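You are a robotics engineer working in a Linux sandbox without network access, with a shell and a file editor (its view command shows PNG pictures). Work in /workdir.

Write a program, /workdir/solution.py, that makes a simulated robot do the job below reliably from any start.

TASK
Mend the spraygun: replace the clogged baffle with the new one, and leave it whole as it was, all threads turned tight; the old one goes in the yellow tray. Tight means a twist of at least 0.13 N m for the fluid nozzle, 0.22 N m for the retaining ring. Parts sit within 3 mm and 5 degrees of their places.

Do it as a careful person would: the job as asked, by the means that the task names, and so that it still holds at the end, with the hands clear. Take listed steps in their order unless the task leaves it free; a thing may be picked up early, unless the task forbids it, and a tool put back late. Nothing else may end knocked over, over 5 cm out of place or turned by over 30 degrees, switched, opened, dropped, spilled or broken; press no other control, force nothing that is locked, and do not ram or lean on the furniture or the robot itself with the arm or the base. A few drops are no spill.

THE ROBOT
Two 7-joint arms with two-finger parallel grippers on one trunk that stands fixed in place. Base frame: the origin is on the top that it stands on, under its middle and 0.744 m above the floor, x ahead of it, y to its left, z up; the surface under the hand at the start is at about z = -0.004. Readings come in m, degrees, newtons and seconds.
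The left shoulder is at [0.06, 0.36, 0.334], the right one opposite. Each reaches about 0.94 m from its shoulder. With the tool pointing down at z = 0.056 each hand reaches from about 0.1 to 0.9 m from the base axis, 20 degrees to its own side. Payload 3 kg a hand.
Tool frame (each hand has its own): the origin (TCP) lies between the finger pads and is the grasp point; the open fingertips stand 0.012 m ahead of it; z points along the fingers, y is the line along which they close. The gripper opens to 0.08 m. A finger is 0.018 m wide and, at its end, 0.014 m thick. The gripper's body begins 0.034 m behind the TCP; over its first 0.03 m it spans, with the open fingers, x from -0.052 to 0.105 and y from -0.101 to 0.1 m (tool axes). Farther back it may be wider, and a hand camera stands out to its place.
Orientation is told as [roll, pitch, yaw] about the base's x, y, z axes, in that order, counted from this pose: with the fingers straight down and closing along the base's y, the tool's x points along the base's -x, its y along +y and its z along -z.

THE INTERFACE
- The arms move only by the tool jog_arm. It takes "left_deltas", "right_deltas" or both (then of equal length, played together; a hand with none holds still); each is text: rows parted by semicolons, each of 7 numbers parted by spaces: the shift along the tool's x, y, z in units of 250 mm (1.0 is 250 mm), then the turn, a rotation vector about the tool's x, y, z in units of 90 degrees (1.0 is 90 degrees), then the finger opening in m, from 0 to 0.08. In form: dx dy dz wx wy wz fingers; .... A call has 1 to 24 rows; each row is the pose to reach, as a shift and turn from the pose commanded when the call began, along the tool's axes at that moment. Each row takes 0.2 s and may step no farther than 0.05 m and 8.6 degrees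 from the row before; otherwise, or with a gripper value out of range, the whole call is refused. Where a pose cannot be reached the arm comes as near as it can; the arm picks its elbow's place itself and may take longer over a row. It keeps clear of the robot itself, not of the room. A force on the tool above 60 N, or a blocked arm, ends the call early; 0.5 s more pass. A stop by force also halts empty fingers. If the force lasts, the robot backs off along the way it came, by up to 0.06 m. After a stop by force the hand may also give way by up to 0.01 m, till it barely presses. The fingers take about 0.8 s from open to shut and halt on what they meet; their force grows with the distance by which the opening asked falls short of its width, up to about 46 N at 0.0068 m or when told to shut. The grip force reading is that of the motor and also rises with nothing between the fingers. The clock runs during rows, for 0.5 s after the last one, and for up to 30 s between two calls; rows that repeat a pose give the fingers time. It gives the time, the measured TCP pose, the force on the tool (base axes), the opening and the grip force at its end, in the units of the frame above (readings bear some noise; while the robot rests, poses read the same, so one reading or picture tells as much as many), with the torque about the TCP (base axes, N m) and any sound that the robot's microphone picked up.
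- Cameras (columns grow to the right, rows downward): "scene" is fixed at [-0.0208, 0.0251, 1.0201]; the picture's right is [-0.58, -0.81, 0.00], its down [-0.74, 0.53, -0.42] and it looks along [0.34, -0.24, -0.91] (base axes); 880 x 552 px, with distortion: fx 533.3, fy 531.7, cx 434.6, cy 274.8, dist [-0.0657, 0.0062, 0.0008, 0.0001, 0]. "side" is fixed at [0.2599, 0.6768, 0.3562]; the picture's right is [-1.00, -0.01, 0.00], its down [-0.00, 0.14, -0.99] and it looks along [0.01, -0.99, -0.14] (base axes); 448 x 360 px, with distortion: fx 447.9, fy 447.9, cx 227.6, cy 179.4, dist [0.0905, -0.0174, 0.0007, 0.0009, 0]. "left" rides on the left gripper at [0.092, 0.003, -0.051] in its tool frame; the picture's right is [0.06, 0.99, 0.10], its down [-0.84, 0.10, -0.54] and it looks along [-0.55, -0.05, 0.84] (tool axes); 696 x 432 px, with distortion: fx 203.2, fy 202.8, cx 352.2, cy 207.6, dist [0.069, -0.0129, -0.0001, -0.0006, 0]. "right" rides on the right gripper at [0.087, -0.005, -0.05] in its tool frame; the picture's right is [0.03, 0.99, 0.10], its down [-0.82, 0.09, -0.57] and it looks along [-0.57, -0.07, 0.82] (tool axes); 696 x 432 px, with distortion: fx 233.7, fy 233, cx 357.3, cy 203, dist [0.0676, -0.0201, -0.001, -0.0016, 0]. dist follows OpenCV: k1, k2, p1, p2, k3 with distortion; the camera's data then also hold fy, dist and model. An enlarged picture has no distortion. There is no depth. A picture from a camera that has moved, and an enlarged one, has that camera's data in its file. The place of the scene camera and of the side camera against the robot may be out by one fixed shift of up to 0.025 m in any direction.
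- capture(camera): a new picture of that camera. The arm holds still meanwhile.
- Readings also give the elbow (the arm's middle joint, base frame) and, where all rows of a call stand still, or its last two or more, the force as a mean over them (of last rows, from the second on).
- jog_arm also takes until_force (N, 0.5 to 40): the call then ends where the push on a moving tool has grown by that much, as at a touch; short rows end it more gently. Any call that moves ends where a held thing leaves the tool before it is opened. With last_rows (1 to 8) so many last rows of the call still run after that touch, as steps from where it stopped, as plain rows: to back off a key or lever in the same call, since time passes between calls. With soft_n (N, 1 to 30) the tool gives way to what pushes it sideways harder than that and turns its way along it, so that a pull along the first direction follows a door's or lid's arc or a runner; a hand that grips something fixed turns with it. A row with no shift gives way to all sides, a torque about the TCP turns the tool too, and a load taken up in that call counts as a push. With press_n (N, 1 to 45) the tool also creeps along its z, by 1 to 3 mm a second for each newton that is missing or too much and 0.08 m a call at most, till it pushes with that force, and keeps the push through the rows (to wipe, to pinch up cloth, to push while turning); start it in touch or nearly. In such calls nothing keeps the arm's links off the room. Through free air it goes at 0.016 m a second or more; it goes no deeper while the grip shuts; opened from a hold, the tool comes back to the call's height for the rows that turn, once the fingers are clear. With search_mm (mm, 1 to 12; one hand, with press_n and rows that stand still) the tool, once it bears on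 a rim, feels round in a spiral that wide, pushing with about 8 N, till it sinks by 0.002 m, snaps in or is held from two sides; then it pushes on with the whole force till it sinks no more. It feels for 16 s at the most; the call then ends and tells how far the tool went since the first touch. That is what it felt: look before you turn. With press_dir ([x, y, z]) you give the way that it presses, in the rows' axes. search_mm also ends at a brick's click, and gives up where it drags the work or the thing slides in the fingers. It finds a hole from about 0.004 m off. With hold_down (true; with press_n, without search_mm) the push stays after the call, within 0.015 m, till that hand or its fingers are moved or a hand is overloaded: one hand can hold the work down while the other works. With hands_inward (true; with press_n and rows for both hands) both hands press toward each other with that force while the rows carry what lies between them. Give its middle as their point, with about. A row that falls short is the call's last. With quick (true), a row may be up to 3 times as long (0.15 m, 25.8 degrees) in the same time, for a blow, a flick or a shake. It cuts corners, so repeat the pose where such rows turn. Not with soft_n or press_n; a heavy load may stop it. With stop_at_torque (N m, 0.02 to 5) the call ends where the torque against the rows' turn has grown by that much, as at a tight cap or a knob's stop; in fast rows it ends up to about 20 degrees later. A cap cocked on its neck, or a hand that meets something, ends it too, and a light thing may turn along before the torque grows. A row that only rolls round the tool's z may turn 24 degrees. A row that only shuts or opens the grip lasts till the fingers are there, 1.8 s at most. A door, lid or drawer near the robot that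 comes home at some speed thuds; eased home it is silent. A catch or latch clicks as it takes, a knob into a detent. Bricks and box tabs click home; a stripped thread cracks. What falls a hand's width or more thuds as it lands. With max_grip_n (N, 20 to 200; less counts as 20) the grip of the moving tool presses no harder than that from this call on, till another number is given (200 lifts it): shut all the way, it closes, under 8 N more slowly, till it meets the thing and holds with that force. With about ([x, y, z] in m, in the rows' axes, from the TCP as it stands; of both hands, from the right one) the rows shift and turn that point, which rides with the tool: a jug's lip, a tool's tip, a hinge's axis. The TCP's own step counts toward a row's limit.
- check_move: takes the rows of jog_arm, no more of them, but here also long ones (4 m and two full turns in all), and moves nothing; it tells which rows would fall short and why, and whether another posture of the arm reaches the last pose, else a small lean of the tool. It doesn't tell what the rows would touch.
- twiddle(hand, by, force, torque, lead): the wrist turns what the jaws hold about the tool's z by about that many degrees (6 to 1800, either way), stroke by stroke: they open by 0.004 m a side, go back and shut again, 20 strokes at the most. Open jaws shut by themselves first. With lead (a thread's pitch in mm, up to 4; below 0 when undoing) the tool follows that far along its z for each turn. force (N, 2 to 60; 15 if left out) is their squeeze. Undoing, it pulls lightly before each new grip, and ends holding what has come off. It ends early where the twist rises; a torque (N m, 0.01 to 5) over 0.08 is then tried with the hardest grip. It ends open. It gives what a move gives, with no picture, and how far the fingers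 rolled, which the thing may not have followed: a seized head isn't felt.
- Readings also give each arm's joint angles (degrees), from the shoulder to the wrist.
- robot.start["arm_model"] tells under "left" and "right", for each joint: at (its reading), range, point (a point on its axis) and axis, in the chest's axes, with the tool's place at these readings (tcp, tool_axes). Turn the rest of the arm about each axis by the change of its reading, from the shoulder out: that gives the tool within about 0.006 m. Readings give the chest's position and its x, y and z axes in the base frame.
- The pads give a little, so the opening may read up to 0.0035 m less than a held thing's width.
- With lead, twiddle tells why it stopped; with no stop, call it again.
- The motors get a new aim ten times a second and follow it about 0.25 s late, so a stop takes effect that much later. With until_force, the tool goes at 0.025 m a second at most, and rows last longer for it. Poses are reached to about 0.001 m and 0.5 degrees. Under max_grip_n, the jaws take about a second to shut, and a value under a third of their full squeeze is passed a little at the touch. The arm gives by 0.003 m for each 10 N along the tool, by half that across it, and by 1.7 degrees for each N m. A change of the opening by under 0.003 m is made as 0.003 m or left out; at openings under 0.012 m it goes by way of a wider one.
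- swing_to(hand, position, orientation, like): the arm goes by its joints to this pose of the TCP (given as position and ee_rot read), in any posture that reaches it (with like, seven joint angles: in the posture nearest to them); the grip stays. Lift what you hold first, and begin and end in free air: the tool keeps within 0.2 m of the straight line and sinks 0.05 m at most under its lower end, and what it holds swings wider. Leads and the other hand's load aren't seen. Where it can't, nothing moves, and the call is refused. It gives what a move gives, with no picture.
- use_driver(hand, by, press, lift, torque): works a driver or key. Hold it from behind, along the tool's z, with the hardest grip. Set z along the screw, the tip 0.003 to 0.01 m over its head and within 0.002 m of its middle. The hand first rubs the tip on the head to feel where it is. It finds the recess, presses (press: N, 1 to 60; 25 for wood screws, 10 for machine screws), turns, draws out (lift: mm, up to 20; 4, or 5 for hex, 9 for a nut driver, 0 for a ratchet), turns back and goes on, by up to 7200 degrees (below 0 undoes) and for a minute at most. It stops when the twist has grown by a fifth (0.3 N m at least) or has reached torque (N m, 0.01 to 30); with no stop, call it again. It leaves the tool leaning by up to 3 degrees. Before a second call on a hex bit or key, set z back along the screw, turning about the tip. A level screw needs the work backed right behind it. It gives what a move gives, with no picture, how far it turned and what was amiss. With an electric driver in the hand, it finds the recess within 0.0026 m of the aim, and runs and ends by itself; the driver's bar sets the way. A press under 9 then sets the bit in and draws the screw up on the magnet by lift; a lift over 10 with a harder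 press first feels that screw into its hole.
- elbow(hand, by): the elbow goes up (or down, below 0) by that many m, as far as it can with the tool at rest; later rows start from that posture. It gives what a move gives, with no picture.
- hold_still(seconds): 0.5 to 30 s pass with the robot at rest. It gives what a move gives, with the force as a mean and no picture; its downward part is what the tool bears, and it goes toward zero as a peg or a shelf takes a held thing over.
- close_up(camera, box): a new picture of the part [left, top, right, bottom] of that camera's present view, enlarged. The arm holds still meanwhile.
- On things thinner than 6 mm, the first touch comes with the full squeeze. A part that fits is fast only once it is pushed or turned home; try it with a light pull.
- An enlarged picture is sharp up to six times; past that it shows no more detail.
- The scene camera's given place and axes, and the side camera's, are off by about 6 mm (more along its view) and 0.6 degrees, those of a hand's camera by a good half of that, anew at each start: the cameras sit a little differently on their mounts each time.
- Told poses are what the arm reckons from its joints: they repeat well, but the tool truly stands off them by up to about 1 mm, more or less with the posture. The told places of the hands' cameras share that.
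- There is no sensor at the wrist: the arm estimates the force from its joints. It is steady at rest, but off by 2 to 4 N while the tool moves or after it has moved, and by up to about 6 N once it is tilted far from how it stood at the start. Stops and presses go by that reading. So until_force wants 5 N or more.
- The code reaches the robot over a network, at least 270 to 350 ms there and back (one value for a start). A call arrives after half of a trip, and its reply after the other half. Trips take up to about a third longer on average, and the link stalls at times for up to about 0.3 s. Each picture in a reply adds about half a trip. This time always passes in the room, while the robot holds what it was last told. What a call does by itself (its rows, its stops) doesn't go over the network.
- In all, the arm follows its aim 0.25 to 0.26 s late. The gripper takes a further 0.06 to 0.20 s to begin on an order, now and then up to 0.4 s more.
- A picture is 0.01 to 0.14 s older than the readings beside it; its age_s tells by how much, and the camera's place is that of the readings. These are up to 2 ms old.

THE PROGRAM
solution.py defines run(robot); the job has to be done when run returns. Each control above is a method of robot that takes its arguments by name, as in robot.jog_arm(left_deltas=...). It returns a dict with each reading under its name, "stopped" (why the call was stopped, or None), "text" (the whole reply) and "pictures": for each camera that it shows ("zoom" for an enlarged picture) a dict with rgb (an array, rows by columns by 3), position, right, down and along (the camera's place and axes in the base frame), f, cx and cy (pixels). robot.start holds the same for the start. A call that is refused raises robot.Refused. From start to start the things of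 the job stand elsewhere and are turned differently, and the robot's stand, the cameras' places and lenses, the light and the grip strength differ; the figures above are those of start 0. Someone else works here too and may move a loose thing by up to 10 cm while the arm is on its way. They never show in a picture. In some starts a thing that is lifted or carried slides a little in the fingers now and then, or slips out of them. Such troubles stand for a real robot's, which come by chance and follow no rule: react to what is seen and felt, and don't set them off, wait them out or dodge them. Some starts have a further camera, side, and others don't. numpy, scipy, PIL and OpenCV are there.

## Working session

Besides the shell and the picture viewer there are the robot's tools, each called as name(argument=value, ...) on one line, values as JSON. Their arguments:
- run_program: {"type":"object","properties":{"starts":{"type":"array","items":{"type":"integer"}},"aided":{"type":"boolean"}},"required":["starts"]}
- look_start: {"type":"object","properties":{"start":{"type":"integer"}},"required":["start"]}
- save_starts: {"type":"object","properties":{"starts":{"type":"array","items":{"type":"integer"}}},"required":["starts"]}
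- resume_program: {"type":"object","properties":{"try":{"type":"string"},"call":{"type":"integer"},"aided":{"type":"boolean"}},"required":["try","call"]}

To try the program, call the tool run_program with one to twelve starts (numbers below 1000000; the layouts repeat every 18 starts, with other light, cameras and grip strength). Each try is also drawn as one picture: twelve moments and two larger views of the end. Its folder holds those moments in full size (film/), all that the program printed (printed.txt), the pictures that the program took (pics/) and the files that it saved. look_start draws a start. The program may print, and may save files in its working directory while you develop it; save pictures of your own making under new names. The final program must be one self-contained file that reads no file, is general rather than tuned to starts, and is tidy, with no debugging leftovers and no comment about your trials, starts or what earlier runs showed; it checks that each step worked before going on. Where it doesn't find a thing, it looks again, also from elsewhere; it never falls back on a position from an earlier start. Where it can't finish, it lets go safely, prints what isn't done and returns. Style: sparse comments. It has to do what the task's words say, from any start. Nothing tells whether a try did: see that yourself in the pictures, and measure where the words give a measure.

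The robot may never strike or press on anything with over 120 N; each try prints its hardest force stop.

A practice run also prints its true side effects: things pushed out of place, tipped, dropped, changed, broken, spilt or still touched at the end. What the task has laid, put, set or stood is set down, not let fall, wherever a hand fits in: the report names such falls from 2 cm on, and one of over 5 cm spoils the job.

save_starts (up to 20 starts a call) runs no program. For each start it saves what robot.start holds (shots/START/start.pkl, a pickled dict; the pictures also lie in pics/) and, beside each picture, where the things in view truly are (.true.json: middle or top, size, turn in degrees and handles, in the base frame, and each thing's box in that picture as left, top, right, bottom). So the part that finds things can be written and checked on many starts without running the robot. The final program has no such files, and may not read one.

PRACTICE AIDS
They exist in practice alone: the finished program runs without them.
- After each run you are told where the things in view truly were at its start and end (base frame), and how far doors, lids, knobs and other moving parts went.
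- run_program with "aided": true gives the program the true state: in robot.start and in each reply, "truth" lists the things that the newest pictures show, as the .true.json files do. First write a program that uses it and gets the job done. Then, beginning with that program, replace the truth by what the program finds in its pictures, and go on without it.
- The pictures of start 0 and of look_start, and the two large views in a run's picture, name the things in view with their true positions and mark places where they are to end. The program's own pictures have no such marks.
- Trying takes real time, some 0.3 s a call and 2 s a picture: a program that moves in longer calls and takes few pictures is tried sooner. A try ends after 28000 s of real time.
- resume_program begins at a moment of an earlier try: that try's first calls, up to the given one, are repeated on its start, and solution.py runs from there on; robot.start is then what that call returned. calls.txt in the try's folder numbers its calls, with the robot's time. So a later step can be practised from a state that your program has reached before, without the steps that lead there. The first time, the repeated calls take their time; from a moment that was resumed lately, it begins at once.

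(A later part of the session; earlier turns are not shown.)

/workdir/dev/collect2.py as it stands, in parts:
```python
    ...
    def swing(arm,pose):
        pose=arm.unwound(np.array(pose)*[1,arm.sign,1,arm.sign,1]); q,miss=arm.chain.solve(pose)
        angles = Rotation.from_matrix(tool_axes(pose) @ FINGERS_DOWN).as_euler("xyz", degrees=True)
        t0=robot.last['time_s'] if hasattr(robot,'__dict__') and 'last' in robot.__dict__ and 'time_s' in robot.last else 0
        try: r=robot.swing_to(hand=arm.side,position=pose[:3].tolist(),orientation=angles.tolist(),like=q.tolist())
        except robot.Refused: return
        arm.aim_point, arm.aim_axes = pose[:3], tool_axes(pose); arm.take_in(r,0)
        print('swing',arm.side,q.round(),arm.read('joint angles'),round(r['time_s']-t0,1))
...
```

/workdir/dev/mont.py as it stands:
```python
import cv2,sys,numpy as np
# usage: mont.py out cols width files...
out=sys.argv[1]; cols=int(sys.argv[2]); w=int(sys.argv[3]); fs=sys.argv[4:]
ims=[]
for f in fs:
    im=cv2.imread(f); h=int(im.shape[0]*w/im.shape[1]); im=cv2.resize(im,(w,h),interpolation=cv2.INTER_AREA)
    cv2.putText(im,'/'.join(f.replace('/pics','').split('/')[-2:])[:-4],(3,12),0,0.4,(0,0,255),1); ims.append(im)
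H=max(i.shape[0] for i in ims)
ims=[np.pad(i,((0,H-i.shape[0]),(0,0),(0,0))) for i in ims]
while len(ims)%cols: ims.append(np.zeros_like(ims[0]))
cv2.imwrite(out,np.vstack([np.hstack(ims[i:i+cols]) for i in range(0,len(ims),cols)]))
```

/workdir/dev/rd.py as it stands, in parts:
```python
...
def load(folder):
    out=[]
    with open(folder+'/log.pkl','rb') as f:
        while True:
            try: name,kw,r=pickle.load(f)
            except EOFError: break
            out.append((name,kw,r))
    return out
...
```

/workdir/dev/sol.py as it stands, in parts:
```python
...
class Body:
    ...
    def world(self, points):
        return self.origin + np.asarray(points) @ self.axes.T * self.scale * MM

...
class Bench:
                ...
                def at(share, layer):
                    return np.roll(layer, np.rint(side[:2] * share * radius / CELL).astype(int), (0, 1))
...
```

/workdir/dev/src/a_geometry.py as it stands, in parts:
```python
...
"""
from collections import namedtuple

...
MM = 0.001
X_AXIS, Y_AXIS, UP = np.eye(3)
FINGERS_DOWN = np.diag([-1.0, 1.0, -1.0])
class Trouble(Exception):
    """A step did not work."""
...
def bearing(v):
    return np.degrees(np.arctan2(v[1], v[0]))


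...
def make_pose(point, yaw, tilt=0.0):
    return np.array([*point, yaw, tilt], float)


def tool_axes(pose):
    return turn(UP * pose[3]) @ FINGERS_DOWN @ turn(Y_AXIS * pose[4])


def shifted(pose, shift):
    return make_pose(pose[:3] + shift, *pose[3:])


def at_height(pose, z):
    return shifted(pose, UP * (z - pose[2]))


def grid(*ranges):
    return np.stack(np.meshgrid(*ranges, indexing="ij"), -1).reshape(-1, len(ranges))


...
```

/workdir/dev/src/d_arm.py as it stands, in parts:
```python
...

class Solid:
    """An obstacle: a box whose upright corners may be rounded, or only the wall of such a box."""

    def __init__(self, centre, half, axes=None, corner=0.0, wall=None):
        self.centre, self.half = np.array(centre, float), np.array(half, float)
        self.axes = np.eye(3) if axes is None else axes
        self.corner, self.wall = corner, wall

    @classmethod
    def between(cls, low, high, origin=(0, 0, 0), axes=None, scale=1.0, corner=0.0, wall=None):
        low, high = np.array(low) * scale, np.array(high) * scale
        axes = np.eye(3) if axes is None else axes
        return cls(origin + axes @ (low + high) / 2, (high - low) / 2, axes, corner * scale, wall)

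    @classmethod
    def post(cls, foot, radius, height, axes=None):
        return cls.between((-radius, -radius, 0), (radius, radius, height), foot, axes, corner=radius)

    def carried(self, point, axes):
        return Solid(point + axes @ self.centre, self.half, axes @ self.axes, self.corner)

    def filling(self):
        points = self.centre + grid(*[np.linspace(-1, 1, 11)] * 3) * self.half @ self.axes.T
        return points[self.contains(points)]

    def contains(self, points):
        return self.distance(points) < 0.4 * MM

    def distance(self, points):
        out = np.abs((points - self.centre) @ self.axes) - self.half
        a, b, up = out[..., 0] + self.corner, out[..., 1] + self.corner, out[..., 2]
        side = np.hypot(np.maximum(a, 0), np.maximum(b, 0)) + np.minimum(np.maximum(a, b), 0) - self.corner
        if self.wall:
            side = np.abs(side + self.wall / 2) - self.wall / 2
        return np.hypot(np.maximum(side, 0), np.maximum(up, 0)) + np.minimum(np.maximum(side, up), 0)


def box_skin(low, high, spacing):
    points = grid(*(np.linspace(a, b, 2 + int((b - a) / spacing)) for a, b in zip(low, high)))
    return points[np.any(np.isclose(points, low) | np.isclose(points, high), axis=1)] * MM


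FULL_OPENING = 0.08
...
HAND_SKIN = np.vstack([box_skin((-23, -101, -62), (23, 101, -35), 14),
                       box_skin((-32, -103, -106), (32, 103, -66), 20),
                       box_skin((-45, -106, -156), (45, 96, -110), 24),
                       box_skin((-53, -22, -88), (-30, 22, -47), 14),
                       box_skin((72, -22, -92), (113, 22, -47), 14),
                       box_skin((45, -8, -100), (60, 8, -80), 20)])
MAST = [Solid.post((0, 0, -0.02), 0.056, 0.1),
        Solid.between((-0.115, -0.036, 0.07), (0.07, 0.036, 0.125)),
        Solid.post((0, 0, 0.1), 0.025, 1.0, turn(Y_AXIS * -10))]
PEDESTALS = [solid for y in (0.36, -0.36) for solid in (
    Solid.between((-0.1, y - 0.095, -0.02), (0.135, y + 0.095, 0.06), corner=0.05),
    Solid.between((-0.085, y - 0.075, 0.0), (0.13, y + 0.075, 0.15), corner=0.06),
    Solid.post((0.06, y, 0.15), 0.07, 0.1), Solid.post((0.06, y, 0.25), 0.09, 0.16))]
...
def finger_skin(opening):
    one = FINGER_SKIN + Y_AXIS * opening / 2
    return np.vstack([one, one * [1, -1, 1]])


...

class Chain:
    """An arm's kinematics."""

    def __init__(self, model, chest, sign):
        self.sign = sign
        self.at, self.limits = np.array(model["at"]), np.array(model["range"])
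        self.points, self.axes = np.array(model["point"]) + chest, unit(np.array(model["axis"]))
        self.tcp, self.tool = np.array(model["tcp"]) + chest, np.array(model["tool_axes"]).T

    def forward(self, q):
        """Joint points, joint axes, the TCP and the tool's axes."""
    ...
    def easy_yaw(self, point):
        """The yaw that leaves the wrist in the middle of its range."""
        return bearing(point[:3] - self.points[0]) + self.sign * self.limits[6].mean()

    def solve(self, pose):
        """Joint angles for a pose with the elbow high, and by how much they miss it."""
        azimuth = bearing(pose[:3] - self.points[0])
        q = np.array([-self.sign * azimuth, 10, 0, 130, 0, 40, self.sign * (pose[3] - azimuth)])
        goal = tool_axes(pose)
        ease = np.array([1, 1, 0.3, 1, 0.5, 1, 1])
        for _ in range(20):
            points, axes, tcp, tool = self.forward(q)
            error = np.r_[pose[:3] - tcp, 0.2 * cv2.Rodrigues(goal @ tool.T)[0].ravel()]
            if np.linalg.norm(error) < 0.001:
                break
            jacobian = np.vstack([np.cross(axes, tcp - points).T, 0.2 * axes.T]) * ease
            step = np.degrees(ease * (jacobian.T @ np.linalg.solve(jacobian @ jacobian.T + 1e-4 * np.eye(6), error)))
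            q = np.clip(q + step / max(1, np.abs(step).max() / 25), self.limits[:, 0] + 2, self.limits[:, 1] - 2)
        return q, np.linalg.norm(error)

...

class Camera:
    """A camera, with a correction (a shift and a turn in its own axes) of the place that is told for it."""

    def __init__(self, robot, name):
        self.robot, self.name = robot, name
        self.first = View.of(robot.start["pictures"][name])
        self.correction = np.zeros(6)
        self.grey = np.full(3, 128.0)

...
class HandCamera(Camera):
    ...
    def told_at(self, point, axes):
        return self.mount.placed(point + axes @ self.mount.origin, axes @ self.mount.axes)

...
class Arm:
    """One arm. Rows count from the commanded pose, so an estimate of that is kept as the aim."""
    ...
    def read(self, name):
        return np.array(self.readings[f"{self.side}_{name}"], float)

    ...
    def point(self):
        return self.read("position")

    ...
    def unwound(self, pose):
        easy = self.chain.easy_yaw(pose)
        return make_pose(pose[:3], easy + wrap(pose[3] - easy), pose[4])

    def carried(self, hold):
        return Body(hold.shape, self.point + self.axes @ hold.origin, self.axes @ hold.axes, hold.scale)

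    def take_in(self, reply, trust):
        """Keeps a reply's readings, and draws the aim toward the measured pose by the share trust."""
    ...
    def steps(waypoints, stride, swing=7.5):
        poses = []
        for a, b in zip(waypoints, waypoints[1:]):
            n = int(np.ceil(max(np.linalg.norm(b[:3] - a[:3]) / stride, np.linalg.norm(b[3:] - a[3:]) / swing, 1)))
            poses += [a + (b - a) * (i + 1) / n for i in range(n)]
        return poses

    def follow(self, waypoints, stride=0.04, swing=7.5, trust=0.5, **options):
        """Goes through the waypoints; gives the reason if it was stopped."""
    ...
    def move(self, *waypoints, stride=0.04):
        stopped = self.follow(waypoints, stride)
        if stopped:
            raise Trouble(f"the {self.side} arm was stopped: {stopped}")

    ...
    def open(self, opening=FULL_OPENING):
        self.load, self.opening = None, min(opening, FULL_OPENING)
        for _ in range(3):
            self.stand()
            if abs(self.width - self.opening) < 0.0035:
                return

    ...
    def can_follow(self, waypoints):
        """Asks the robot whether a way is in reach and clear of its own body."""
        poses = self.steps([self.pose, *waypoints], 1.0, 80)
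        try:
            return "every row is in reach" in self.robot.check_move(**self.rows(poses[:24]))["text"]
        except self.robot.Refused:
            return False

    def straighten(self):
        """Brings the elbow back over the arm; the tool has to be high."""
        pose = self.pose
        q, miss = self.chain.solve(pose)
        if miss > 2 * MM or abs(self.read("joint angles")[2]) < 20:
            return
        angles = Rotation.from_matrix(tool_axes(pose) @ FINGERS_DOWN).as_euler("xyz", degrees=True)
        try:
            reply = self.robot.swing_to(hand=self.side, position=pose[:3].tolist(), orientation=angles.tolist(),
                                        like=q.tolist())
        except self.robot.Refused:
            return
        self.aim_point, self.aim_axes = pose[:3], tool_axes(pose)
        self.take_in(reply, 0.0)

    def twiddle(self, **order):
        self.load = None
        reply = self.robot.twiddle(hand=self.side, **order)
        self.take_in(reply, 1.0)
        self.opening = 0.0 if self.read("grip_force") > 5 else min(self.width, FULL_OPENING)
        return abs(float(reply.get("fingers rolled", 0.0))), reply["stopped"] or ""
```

View /workdir/pics/m.jpg

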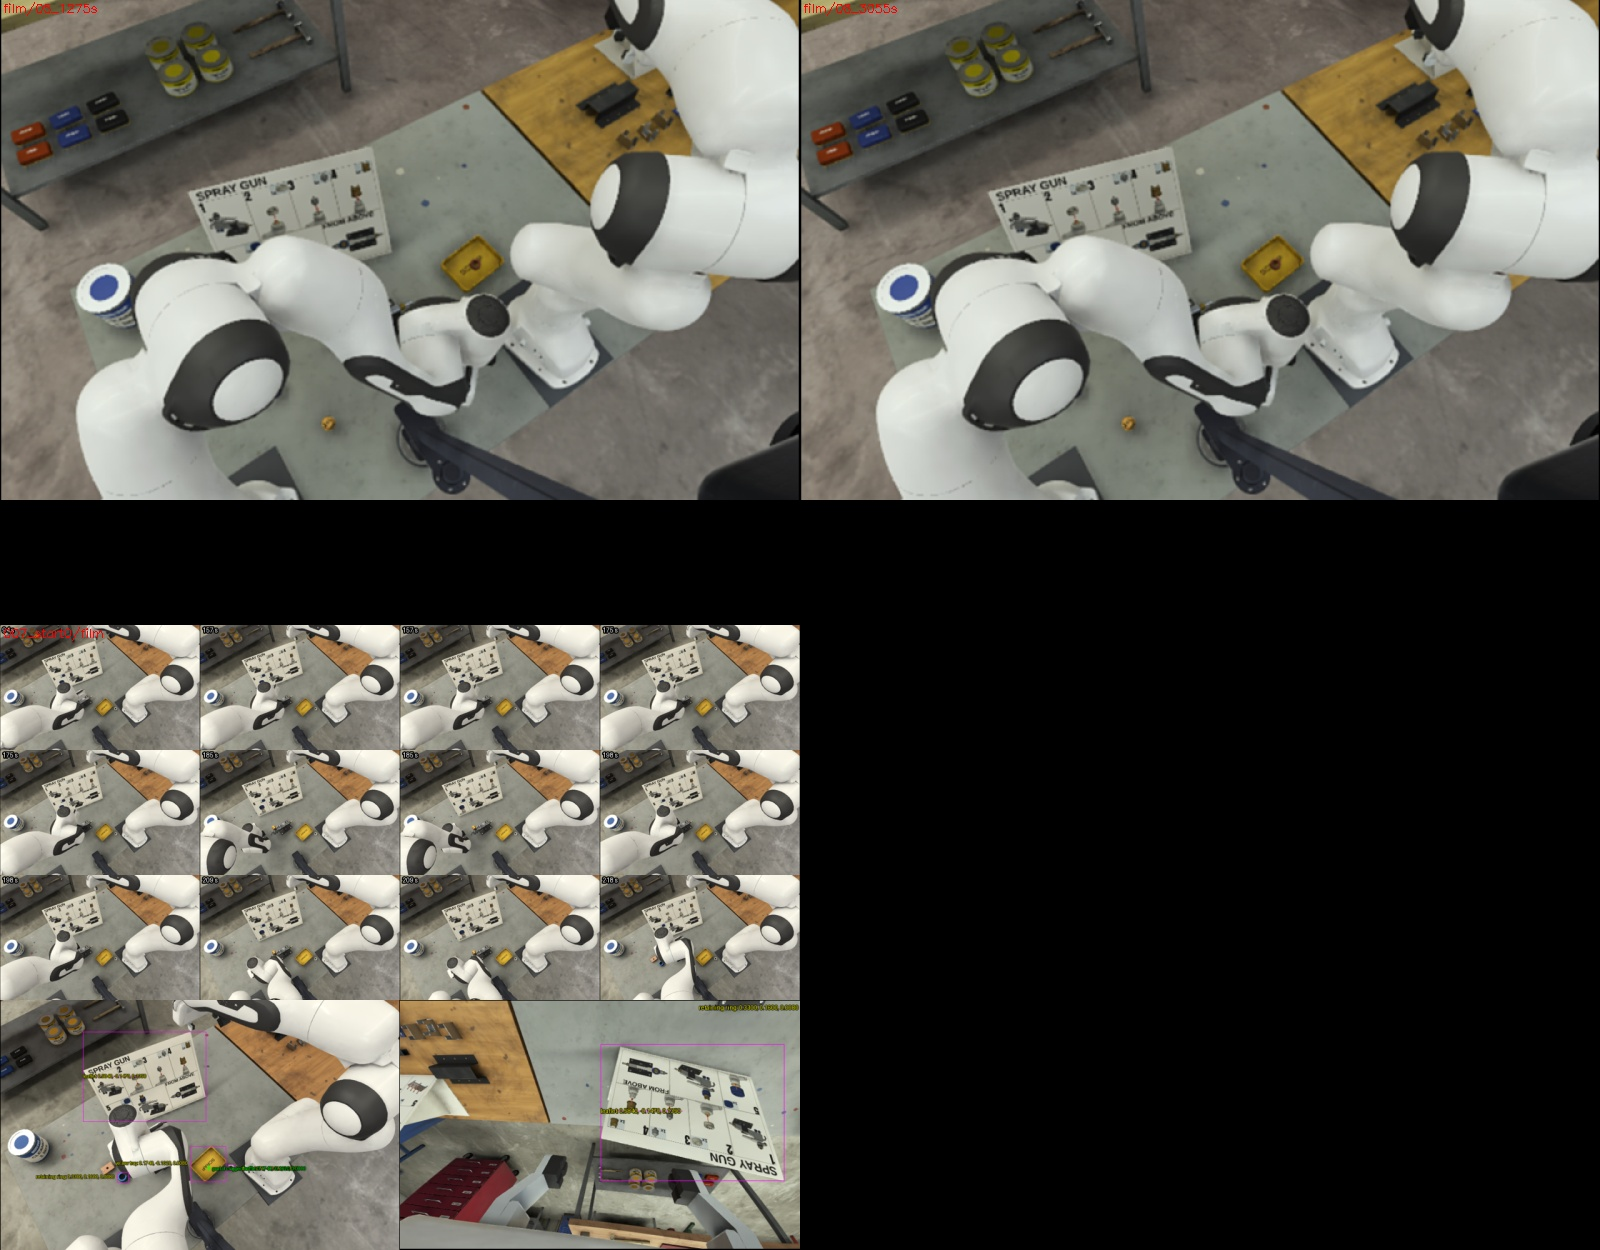

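```bash
cd /workdir && cp -r dev/src dev/src_v1 && python3 - <<'E'
p='dev/src/d_arm.py'; s=open(p).read()
def sub(a,b,new):
    global s
    i=s.index(a); j=s.index(b,i); s=s[:i]+new+s[j:]
sub('class Solid:','def box_skin','''class Solid:
    """An obstacle: a box whose upright corners may be rounded, or only its wall, with padding all round."""

    def __init__(self, centre, half, axes=None, corner=0.0, wall=None, padding=0.0):
        self.centre, self.half = np.array(centre, float), np.array(half, float)
        self.axes = np.eye(3) if axes is None else axes
        self.corner, self.wall, self.padding = corner, wall, padding

    @classmethod
    def between(cls, low, high, origin=(0, 0, 0), axes=None, scale=1.0, corner=0.0):
        low, high = np.array(low) * scale, np.array(high) * scale
        axes = np.eye(3) if axes is None else axes
        return cls(origin + axes @ (low + high) / 2, (high - low) / 2, axes, corner * scale)

    @classmethod
    def post(cls, foot, radius, height, axes=None):
        return cls.between((-radius, -radius, 0), (radius, radius, height), foot, axes, corner=radius)

    @classmethod
    def rod(cls, a, b, radius):
        return cls((a + b) / 2, X_AXIS * np.linalg.norm(b - a) / 2, np.linalg.svd([b - a])[2].T, padding=radius)

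    def padded(self, margin):
        return Solid(self.centre, self.half, self.axes, self.corner, self.wall, self.padding + margin)

    def carried(self, point, axes):
        return Solid(point + axes @ self.centre, self.half, axes @ self.axes, self.corner)

    def filling(self):
        points = self.centre + grid(*[np.linspace(-1, 1, 11)] * 3) * self.half @ self.axes.T
        return points[self.contains(points)]

    def contains(self, points):
        return self.distance(points) < 0.4 * MM

    def distance(self, points):
        out = np.abs((points - self.centre) @ self.axes) - self.half
        a, b, up = out[..., 0] + self.corner, out[..., 1] + self.corner, out[..., 2]
        side = np.hypot(np.maximum(a, 0), np.maximum(b, 0)) + np.minimum(np.maximum(a, b), 0) - self.corner
        if self.wall:
            side = np.abs(side + self.wall / 2) - self.wall / 2
        return np.hypot(np.maximum(side, 0), np.maximum(up, 0)) + np.minimum(np.maximum(side, up), 0) - self.padding


''')
sub('    def solve(self, pose):','class Camera:','''    def trace(self, q, poses):
        """Follows poses with the least turning of the joints, as the robot does."""
        postures, state = [], self.forward(q)
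        for pose in poses:
            points, axes, tcp, tool = state
            error = np.r_[pose[:3] - tcp, 0.2 * cv2.Rodrigues(tool_axes(pose) @ tool.T)[0].ravel()]
            jacobian = np.vstack([np.cross(axes, tcp - points).T, 0.2 * axes.T])
            q = q + np.degrees(jacobian.T @ np.linalg.solve(jacobian @ jacobian.T + 2e-5 * np.eye(6), error))
            state = self.forward(q)
            spare = min((q - self.limits[:, 0]).min(), (self.limits[:, 1] - q).min(), (q[3] - self.STRETCHED) / 4)
            postures.append(Posture(q, spare - np.linalg.norm(pose[:3] - state[2]) / 0.005, self.links(*state)))
        return postures

    def upright(self, pose):
        """The posture for a high pose that has the elbow over the arm."""
        azimuth = bearing(pose[:3] - self.points[0])
        q = np.array([-self.sign * azimuth, -25, 0, 128, 0, 77, self.sign * (pose[3] - azimuth)])
        return self.trace(q, [pose] * 8)[-1]

    def links(self, points, axes, tcp, tool):
        """The ends of rods that cover the arm, from the shoulder to the hand."""
        shoulder, upper, elbow, wrist = points[[0, 2, 3, 5]]
        back, side = axes[4] * np.sign(axes[4] @ (elbow - wrist)), -self.sign * axes[5]
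        return np.array([(shoulder - 0.07 * axes[1], shoulder + 0.07 * axes[1]), (shoulder, upper),
                         (elbow - 0.06 * axes[3], elbow + 0.06 * axes[3]), (wrist + 0.31 * back, wrist + 0.18 * back),
                         (wrist + 0.18 * back + 0.05 * side, wrist + 0.085 * side), (wrist, wrist + 0.08 * side),
                         (tcp - 0.24 * tool[:, 2], tcp - 0.15 * tool[:, 2])])


''')
s=s.replace('''class Chain:
    """An arm's kinematics."""
''','''Posture = namedtuple("Posture", "q spare links")


class Chain:
    """An arm's kinematics."""

    STRETCHED = 42
    RADII = np.array([0.06, 0.06, 0.058, 0.058, 0.042, 0.052, 0.05])
''')
sub('    def straighten(self):','    def twiddle','''    def swing(self, pose):
        """Goes by the joints from one high pose to another; tells whether it could."""
        angles = Rotation.from_matrix(tool_axes(pose) @ FINGERS_DOWN).as_euler("xyz", degrees=True)
        try:
            reply = self.robot.swing_to(hand=self.side, position=pose[:3].tolist(), orientation=angles.tolist(),
                                        like=self.chain.upright(pose).q.tolist())
        except self.robot.Refused:
            return False
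        self.aim_point, self.aim_axes = pose[:3], tool_axes(pose)
        return not self.take_in(reply, 0.0)

''')
s=s.replace('''    def carried(self, hold):
        return Body''','''    def mirrored(self, left_pose):
        return self.unwound(np.array(left_pose) * [1, self.sign, 1, self.sign, 1])

    def carried(self, hold):
        return Body''')
open(p,'w').write(s)
E
cat > dev/src/f_hands.py <<'E'
# ---------------------------------------------------------------- moving among the things

LOOKOUTS = [(0.40, 0.40, 0.45, -100, 12), (0.42, 0.24, 0.43, -150, 10), (0.32, 0.26, 0.43, -35, 15)]
ASIDE, READY = (0.30, 0.66, 0.46, 6, 0), (0.38, 0.06, 0.44, -88, 0)
HIGH = 0.42
YAWS = range(0, 360, 15)
TILTS = (0, -10, 10, -18, 20, -26, 30, 40, 48)
AMPLE, SCANT = 0.02, 0.003


def way_to(pose, rise, back):
    """From a hover along the fingers, then straight down to the pose."""
    above = shifted(pose, UP * rise)
    return [shifted(above, -back * tool_axes(pose)[:, 2]), above, pose]


def gaps(clouds, solids):
    """How near each cloud of points comes to any of the solids."""
    middles = clouds.mean(1)
    reach = np.linalg.norm(clouds[0] - middles[0], axis=1).max() + AMPLE
    least = np.full(len(clouds), AMPLE)
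    for solid in solids:
        near = (solid.distance(middles) < reach) & (least > -AMPLE)
        if near.any():
            least[near] = np.minimum(least[near], solid.distance(clouds[near]).min(1))
    return least


def crowding(room):
    return 120 * max(0, 1 - room / AMPLE) ** 2


class Hands:
    """Both arms; one works while the other stands aside."""

    def __init__(self, robot, bench):
        readings = dict(robot.start)
        self.bench = bench
        self.arms = [Arm(robot, side, readings) for side in ("left", "right")]
        self.working = self.arms[0]
        self.random = np.random.default_rng(0)
        self.ready = {arm: arm.chain.upright(arm.mirrored(READY)).q for arm in self.arms}
        self.frame = {arm: [solid.padded(0.008) for solid in PEDESTALS] + [
            Solid.rod(*ends, radius + 0.012)
            for ends, radius in zip(other.chain.upright(other.mirrored(ASIDE)).links, Chain.RADII)]
            for arm, other in (self.arms, self.arms[::-1])}

    def room(self, arm, poses, opening, solids, hold=None):
        """The hand's clearance at each pose; the fingers need much less of it."""
        points, axes = np.array(poses)[:, None, :3], np.array([tool_axes(pose).T for pose in poses])
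        solids, hand = solids + MAST + self.frame[arm], points + HAND_SKIN @ axes
        least = [2 * (hand[..., 2].min(1) - self.bench.table), gaps(hand, solids),
                 3 * gaps(points + finger_skin(opening) @ axes, solids)]
        if hold:
            least.append(gaps(points + hold.world(hold.shape.skin[::4]) @ axes, solids))
        return np.min(least, axis=0)

    def slack(self, arm, postures, solids):
        """The arm's clearance in each posture; nearness to a joint's end counts as a lack of it."""
        links = np.array([posture.links for posture in postures])
        balls = np.linspace(links[:, 2:, 0], links[:, 2:, 1], 4, axis=2)
        shoulder = np.linalg.norm(balls[..., None, :] - links[:, None, None, 0], axis=-1).min(-1) - 0.085
        apart = np.min([shoulder, balls[..., 2] - self.bench.table]
                       + [solid.distance(balls) for solid in solids + MAST + self.frame[arm]], axis=0)
        return np.minimum((apart.min(2) - Chain.RADII[2:]).min(1), [0.002 * (posture.spare + 3) for posture in postures])

    def sees(self, arm, pose, point, solids):
        ahead = (point - pose[:3]) @ tool_axes(pose)
        if not (0.035 < ahead[2] < 0.21 and np.hypot(*ahead[:2]) < 0.8 * ahead[2]):
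            return False
        eye = arm.camera.told_at(pose[:3], tool_axes(pose)).origin
        return gaps(point + np.outer(np.linspace(0.15, 1, 25), eye - point)[None], solids + MAST)[0] > 0.006

    def ranked(self, arm, ways, opening, skip, target, each=3):
        """(cost, way) of the best few ways for each tilt, the cheapest first."""
        ways = [[make_pose(pose[:3], *arm.unwound(way[-1])[3:]) for pose in way] for way in ways]
        if not ways:
            return []
        solids, kept = self.bench.solids(skip), []
        rooms = self.room(arm, np.vstack(ways), opening, solids).reshape(len(ways), -1).min(1)
        rated = [(way[0][4] ** 2 / 20 + ((way[0][3] - arm.chain.easy_yaw(way[-1])) / 40) ** 2 + crowding(room)
                  + 50 * (not self.sees(arm, way[0], target, solids)), way) for room, way in zip(rooms, ways) if room > SCANT]
        for cost, way in sorted(rated, key=lambda item: item[0]):
            if sum(abs(other[0][4] - way[0][4]) < 3 and total < cost + 20 for total, other in kept) < each:
                postures = arm.chain.trace(self.ready[arm], arm.steps([arm.mirrored(READY), way[0]], 0.1, 35) + way)
                slack = self.slack(arm, postures[-len(way):], solids).min()
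                if slack > SCANT:
                    kept.append((cost + crowding(slack), way))
        kept.sort(key=lambda item: item[0])
        return [(cost, way) for i, (cost, way) in enumerate(kept)
                if sum(abs(other[0][4] - way[0][4]) < 3 for _, other in kept[:i]) < each]

    def detours(self, start, goal):
        """Routes that go up, across and down, and then ones that stray."""
        low = max(start[2], goal[2])
        for height in [low] + [z for z in (0.13, 0.24, 0.3, 0.37) if z > low + 0.02]:
            yield [at_height(start, height), at_height(goal, height), goal]
        for spread in np.linspace(0.03, 0.12, 70):
            vias = [start + (goal - start) * share + self.random.normal(0, spread, 5) * [1, 1, 0, 0, 0]
                    for share in (0, 0.5, 1)]
            heights = [self.random.uniform(via[2], max(low, 0.15 + 2.5 * spread)) for via in vias]
            vias[1][0] += spread
            yield [*map(at_height, vias, heights), goal]

    def routes(self, arm, q, start, way, opening, load=None, hold=None):
        """Clear routes to the start of a way, each with the joint angles there."""
        solids = self.bench.solids([load])
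        for route in self.detours(start, way[0]):
            poses = np.array([start] + arm.steps([start, *route], 0.022, 12))
            covered = np.r_[0, np.cumsum(np.linalg.norm(np.diff(poses[:, :3], axis=0), axis=1))]

            def clear(room):
                ramps = np.minimum(room[0] + 0.04 * covered, max(room[-1], SCANT) + 0.04 * (covered[-1] - covered))
                return np.all(room > np.minimum(ramps, AMPLE) - SCANT)

            if clear(self.room(arm, poses, opening, solids, hold)):
                postures = arm.chain.trace(q, [*poses, *way[1:]])
                slack = self.slack(arm, postures, solids)
                if clear(slack[:len(poses)]) and slack[-len(way):].min() > 0:
                    yield route, postures[len(poses) - 1].q

    def travel(self, arm, way, onward=None):
        """Goes to the start of a way if the robot can follow it; onward(q) may add what has to come after."""
        self.use(arm)
        routes = self.routes(arm, arm.read("joint angles"), arm.pose, way, max(arm.width, arm.opening), arm.load,
                             arm.load and arm.load.hold)
        for route, q in islice(routes, 2):
            rest = onward(q) if onward else []
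            if rest is not None and arm.can_follow(route + way[1:] + rest):
                arm.move(*route, stride=0.025 if arm.load else 0.04)
                return True
        return False

    def send(self, arm, left_pose):
        """Takes an arm to a high pose given for the left one, or to its mirror image."""
        pose = arm.mirrored(left_pose)
        if arm.point[2] < HIGH and not any(self.travel(arm, [arm.mirrored(READY)]) for _ in range(4)):
            raise Trouble(f"the {arm.side} arm found no way up")
        return np.linalg.norm(arm.point - pose[:3]) < 0.01 or arm.swing(pose)

    def use(self, arm):
        other = self.arms[arm is self.arms[0]]
        if arm is not self.working or other.point[2] > HIGH:
            self.send(other, ASIDE)
        self.working = arm
        if arm.point[2] > HIGH:
            self.send(arm, READY)

    def rise(self):
        for arm in self.arms:
            if arm.point[2] < HIGH + 0.01:
                arm.move(at_height(arm.pose, HIGH + 0.02))

    def peer_at(self, point, skip, arm=None):
        """Brings a hand's camera to where it sees a point from near; gives that arm."""
        solids = self.bench.solids(skip)
        arms = [arm] if arm else self.arms
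        for arm in arms:
            if self.sees(arm, arm.pose, point, solids):
                return arm
        options = []
        for back in (0.07, 0.13, 0.19):
            for arm in sorted(arms, key=lambda other: other is not self.working):
                extra = 300 * (back - 0.07) + 35 * (arm is not self.working)
                if all(option[0] > extra for option in options):
                    ways = [way_to(make_pose(point, yaw, tilt), 0, back)[:1] for yaw in YAWS for tilt in (0, -20, 25)]
                    ways = [way for way in ways if self.sees(arm, way[0], point, solids)]
                    options += [(cost + extra, arm, way) for cost, way in self.ranked(arm, ways, FULL_OPENING, (), point)]
        return next((arm for _, arm, way in sorted(options, key=lambda item: item[0])[:6] if self.travel(arm, way)), None)

    def back_off(self):
        """After trouble: frees the working hand from whatever it is at."""
        arm = self.working
        if not arm.load:
            arm.open(max(arm.width + 0.012, 0.03))
        solids, hold = self.bench.solids([arm.load]), arm.load and arm.load.hold
        ends = [arm.pose] + [shifted(arm.pose, 0.06 * way) for way in (UP, -arm.axes[:, 2])]
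        rooms = self.room(arm, ends, arm.width, solids, hold)
        if rooms[0] < AMPLE or arm.point[2] < 0.05:
            arm.follow([ends[1 + rooms[1:].argmax()]], 0.008)


E
sed -i 's/^from collections import namedtuple/import heapq\nfrom collections import Counter, namedtuple\nfrom itertools import count, islice/' dev/src/a_geometry.py
python3 dev/mont.py pics/m.jpg 7 250 $(ls runs/023_start39/fit/*.jpg | sort -V | sed -n '12,39p')
```

```text
(no output)
```

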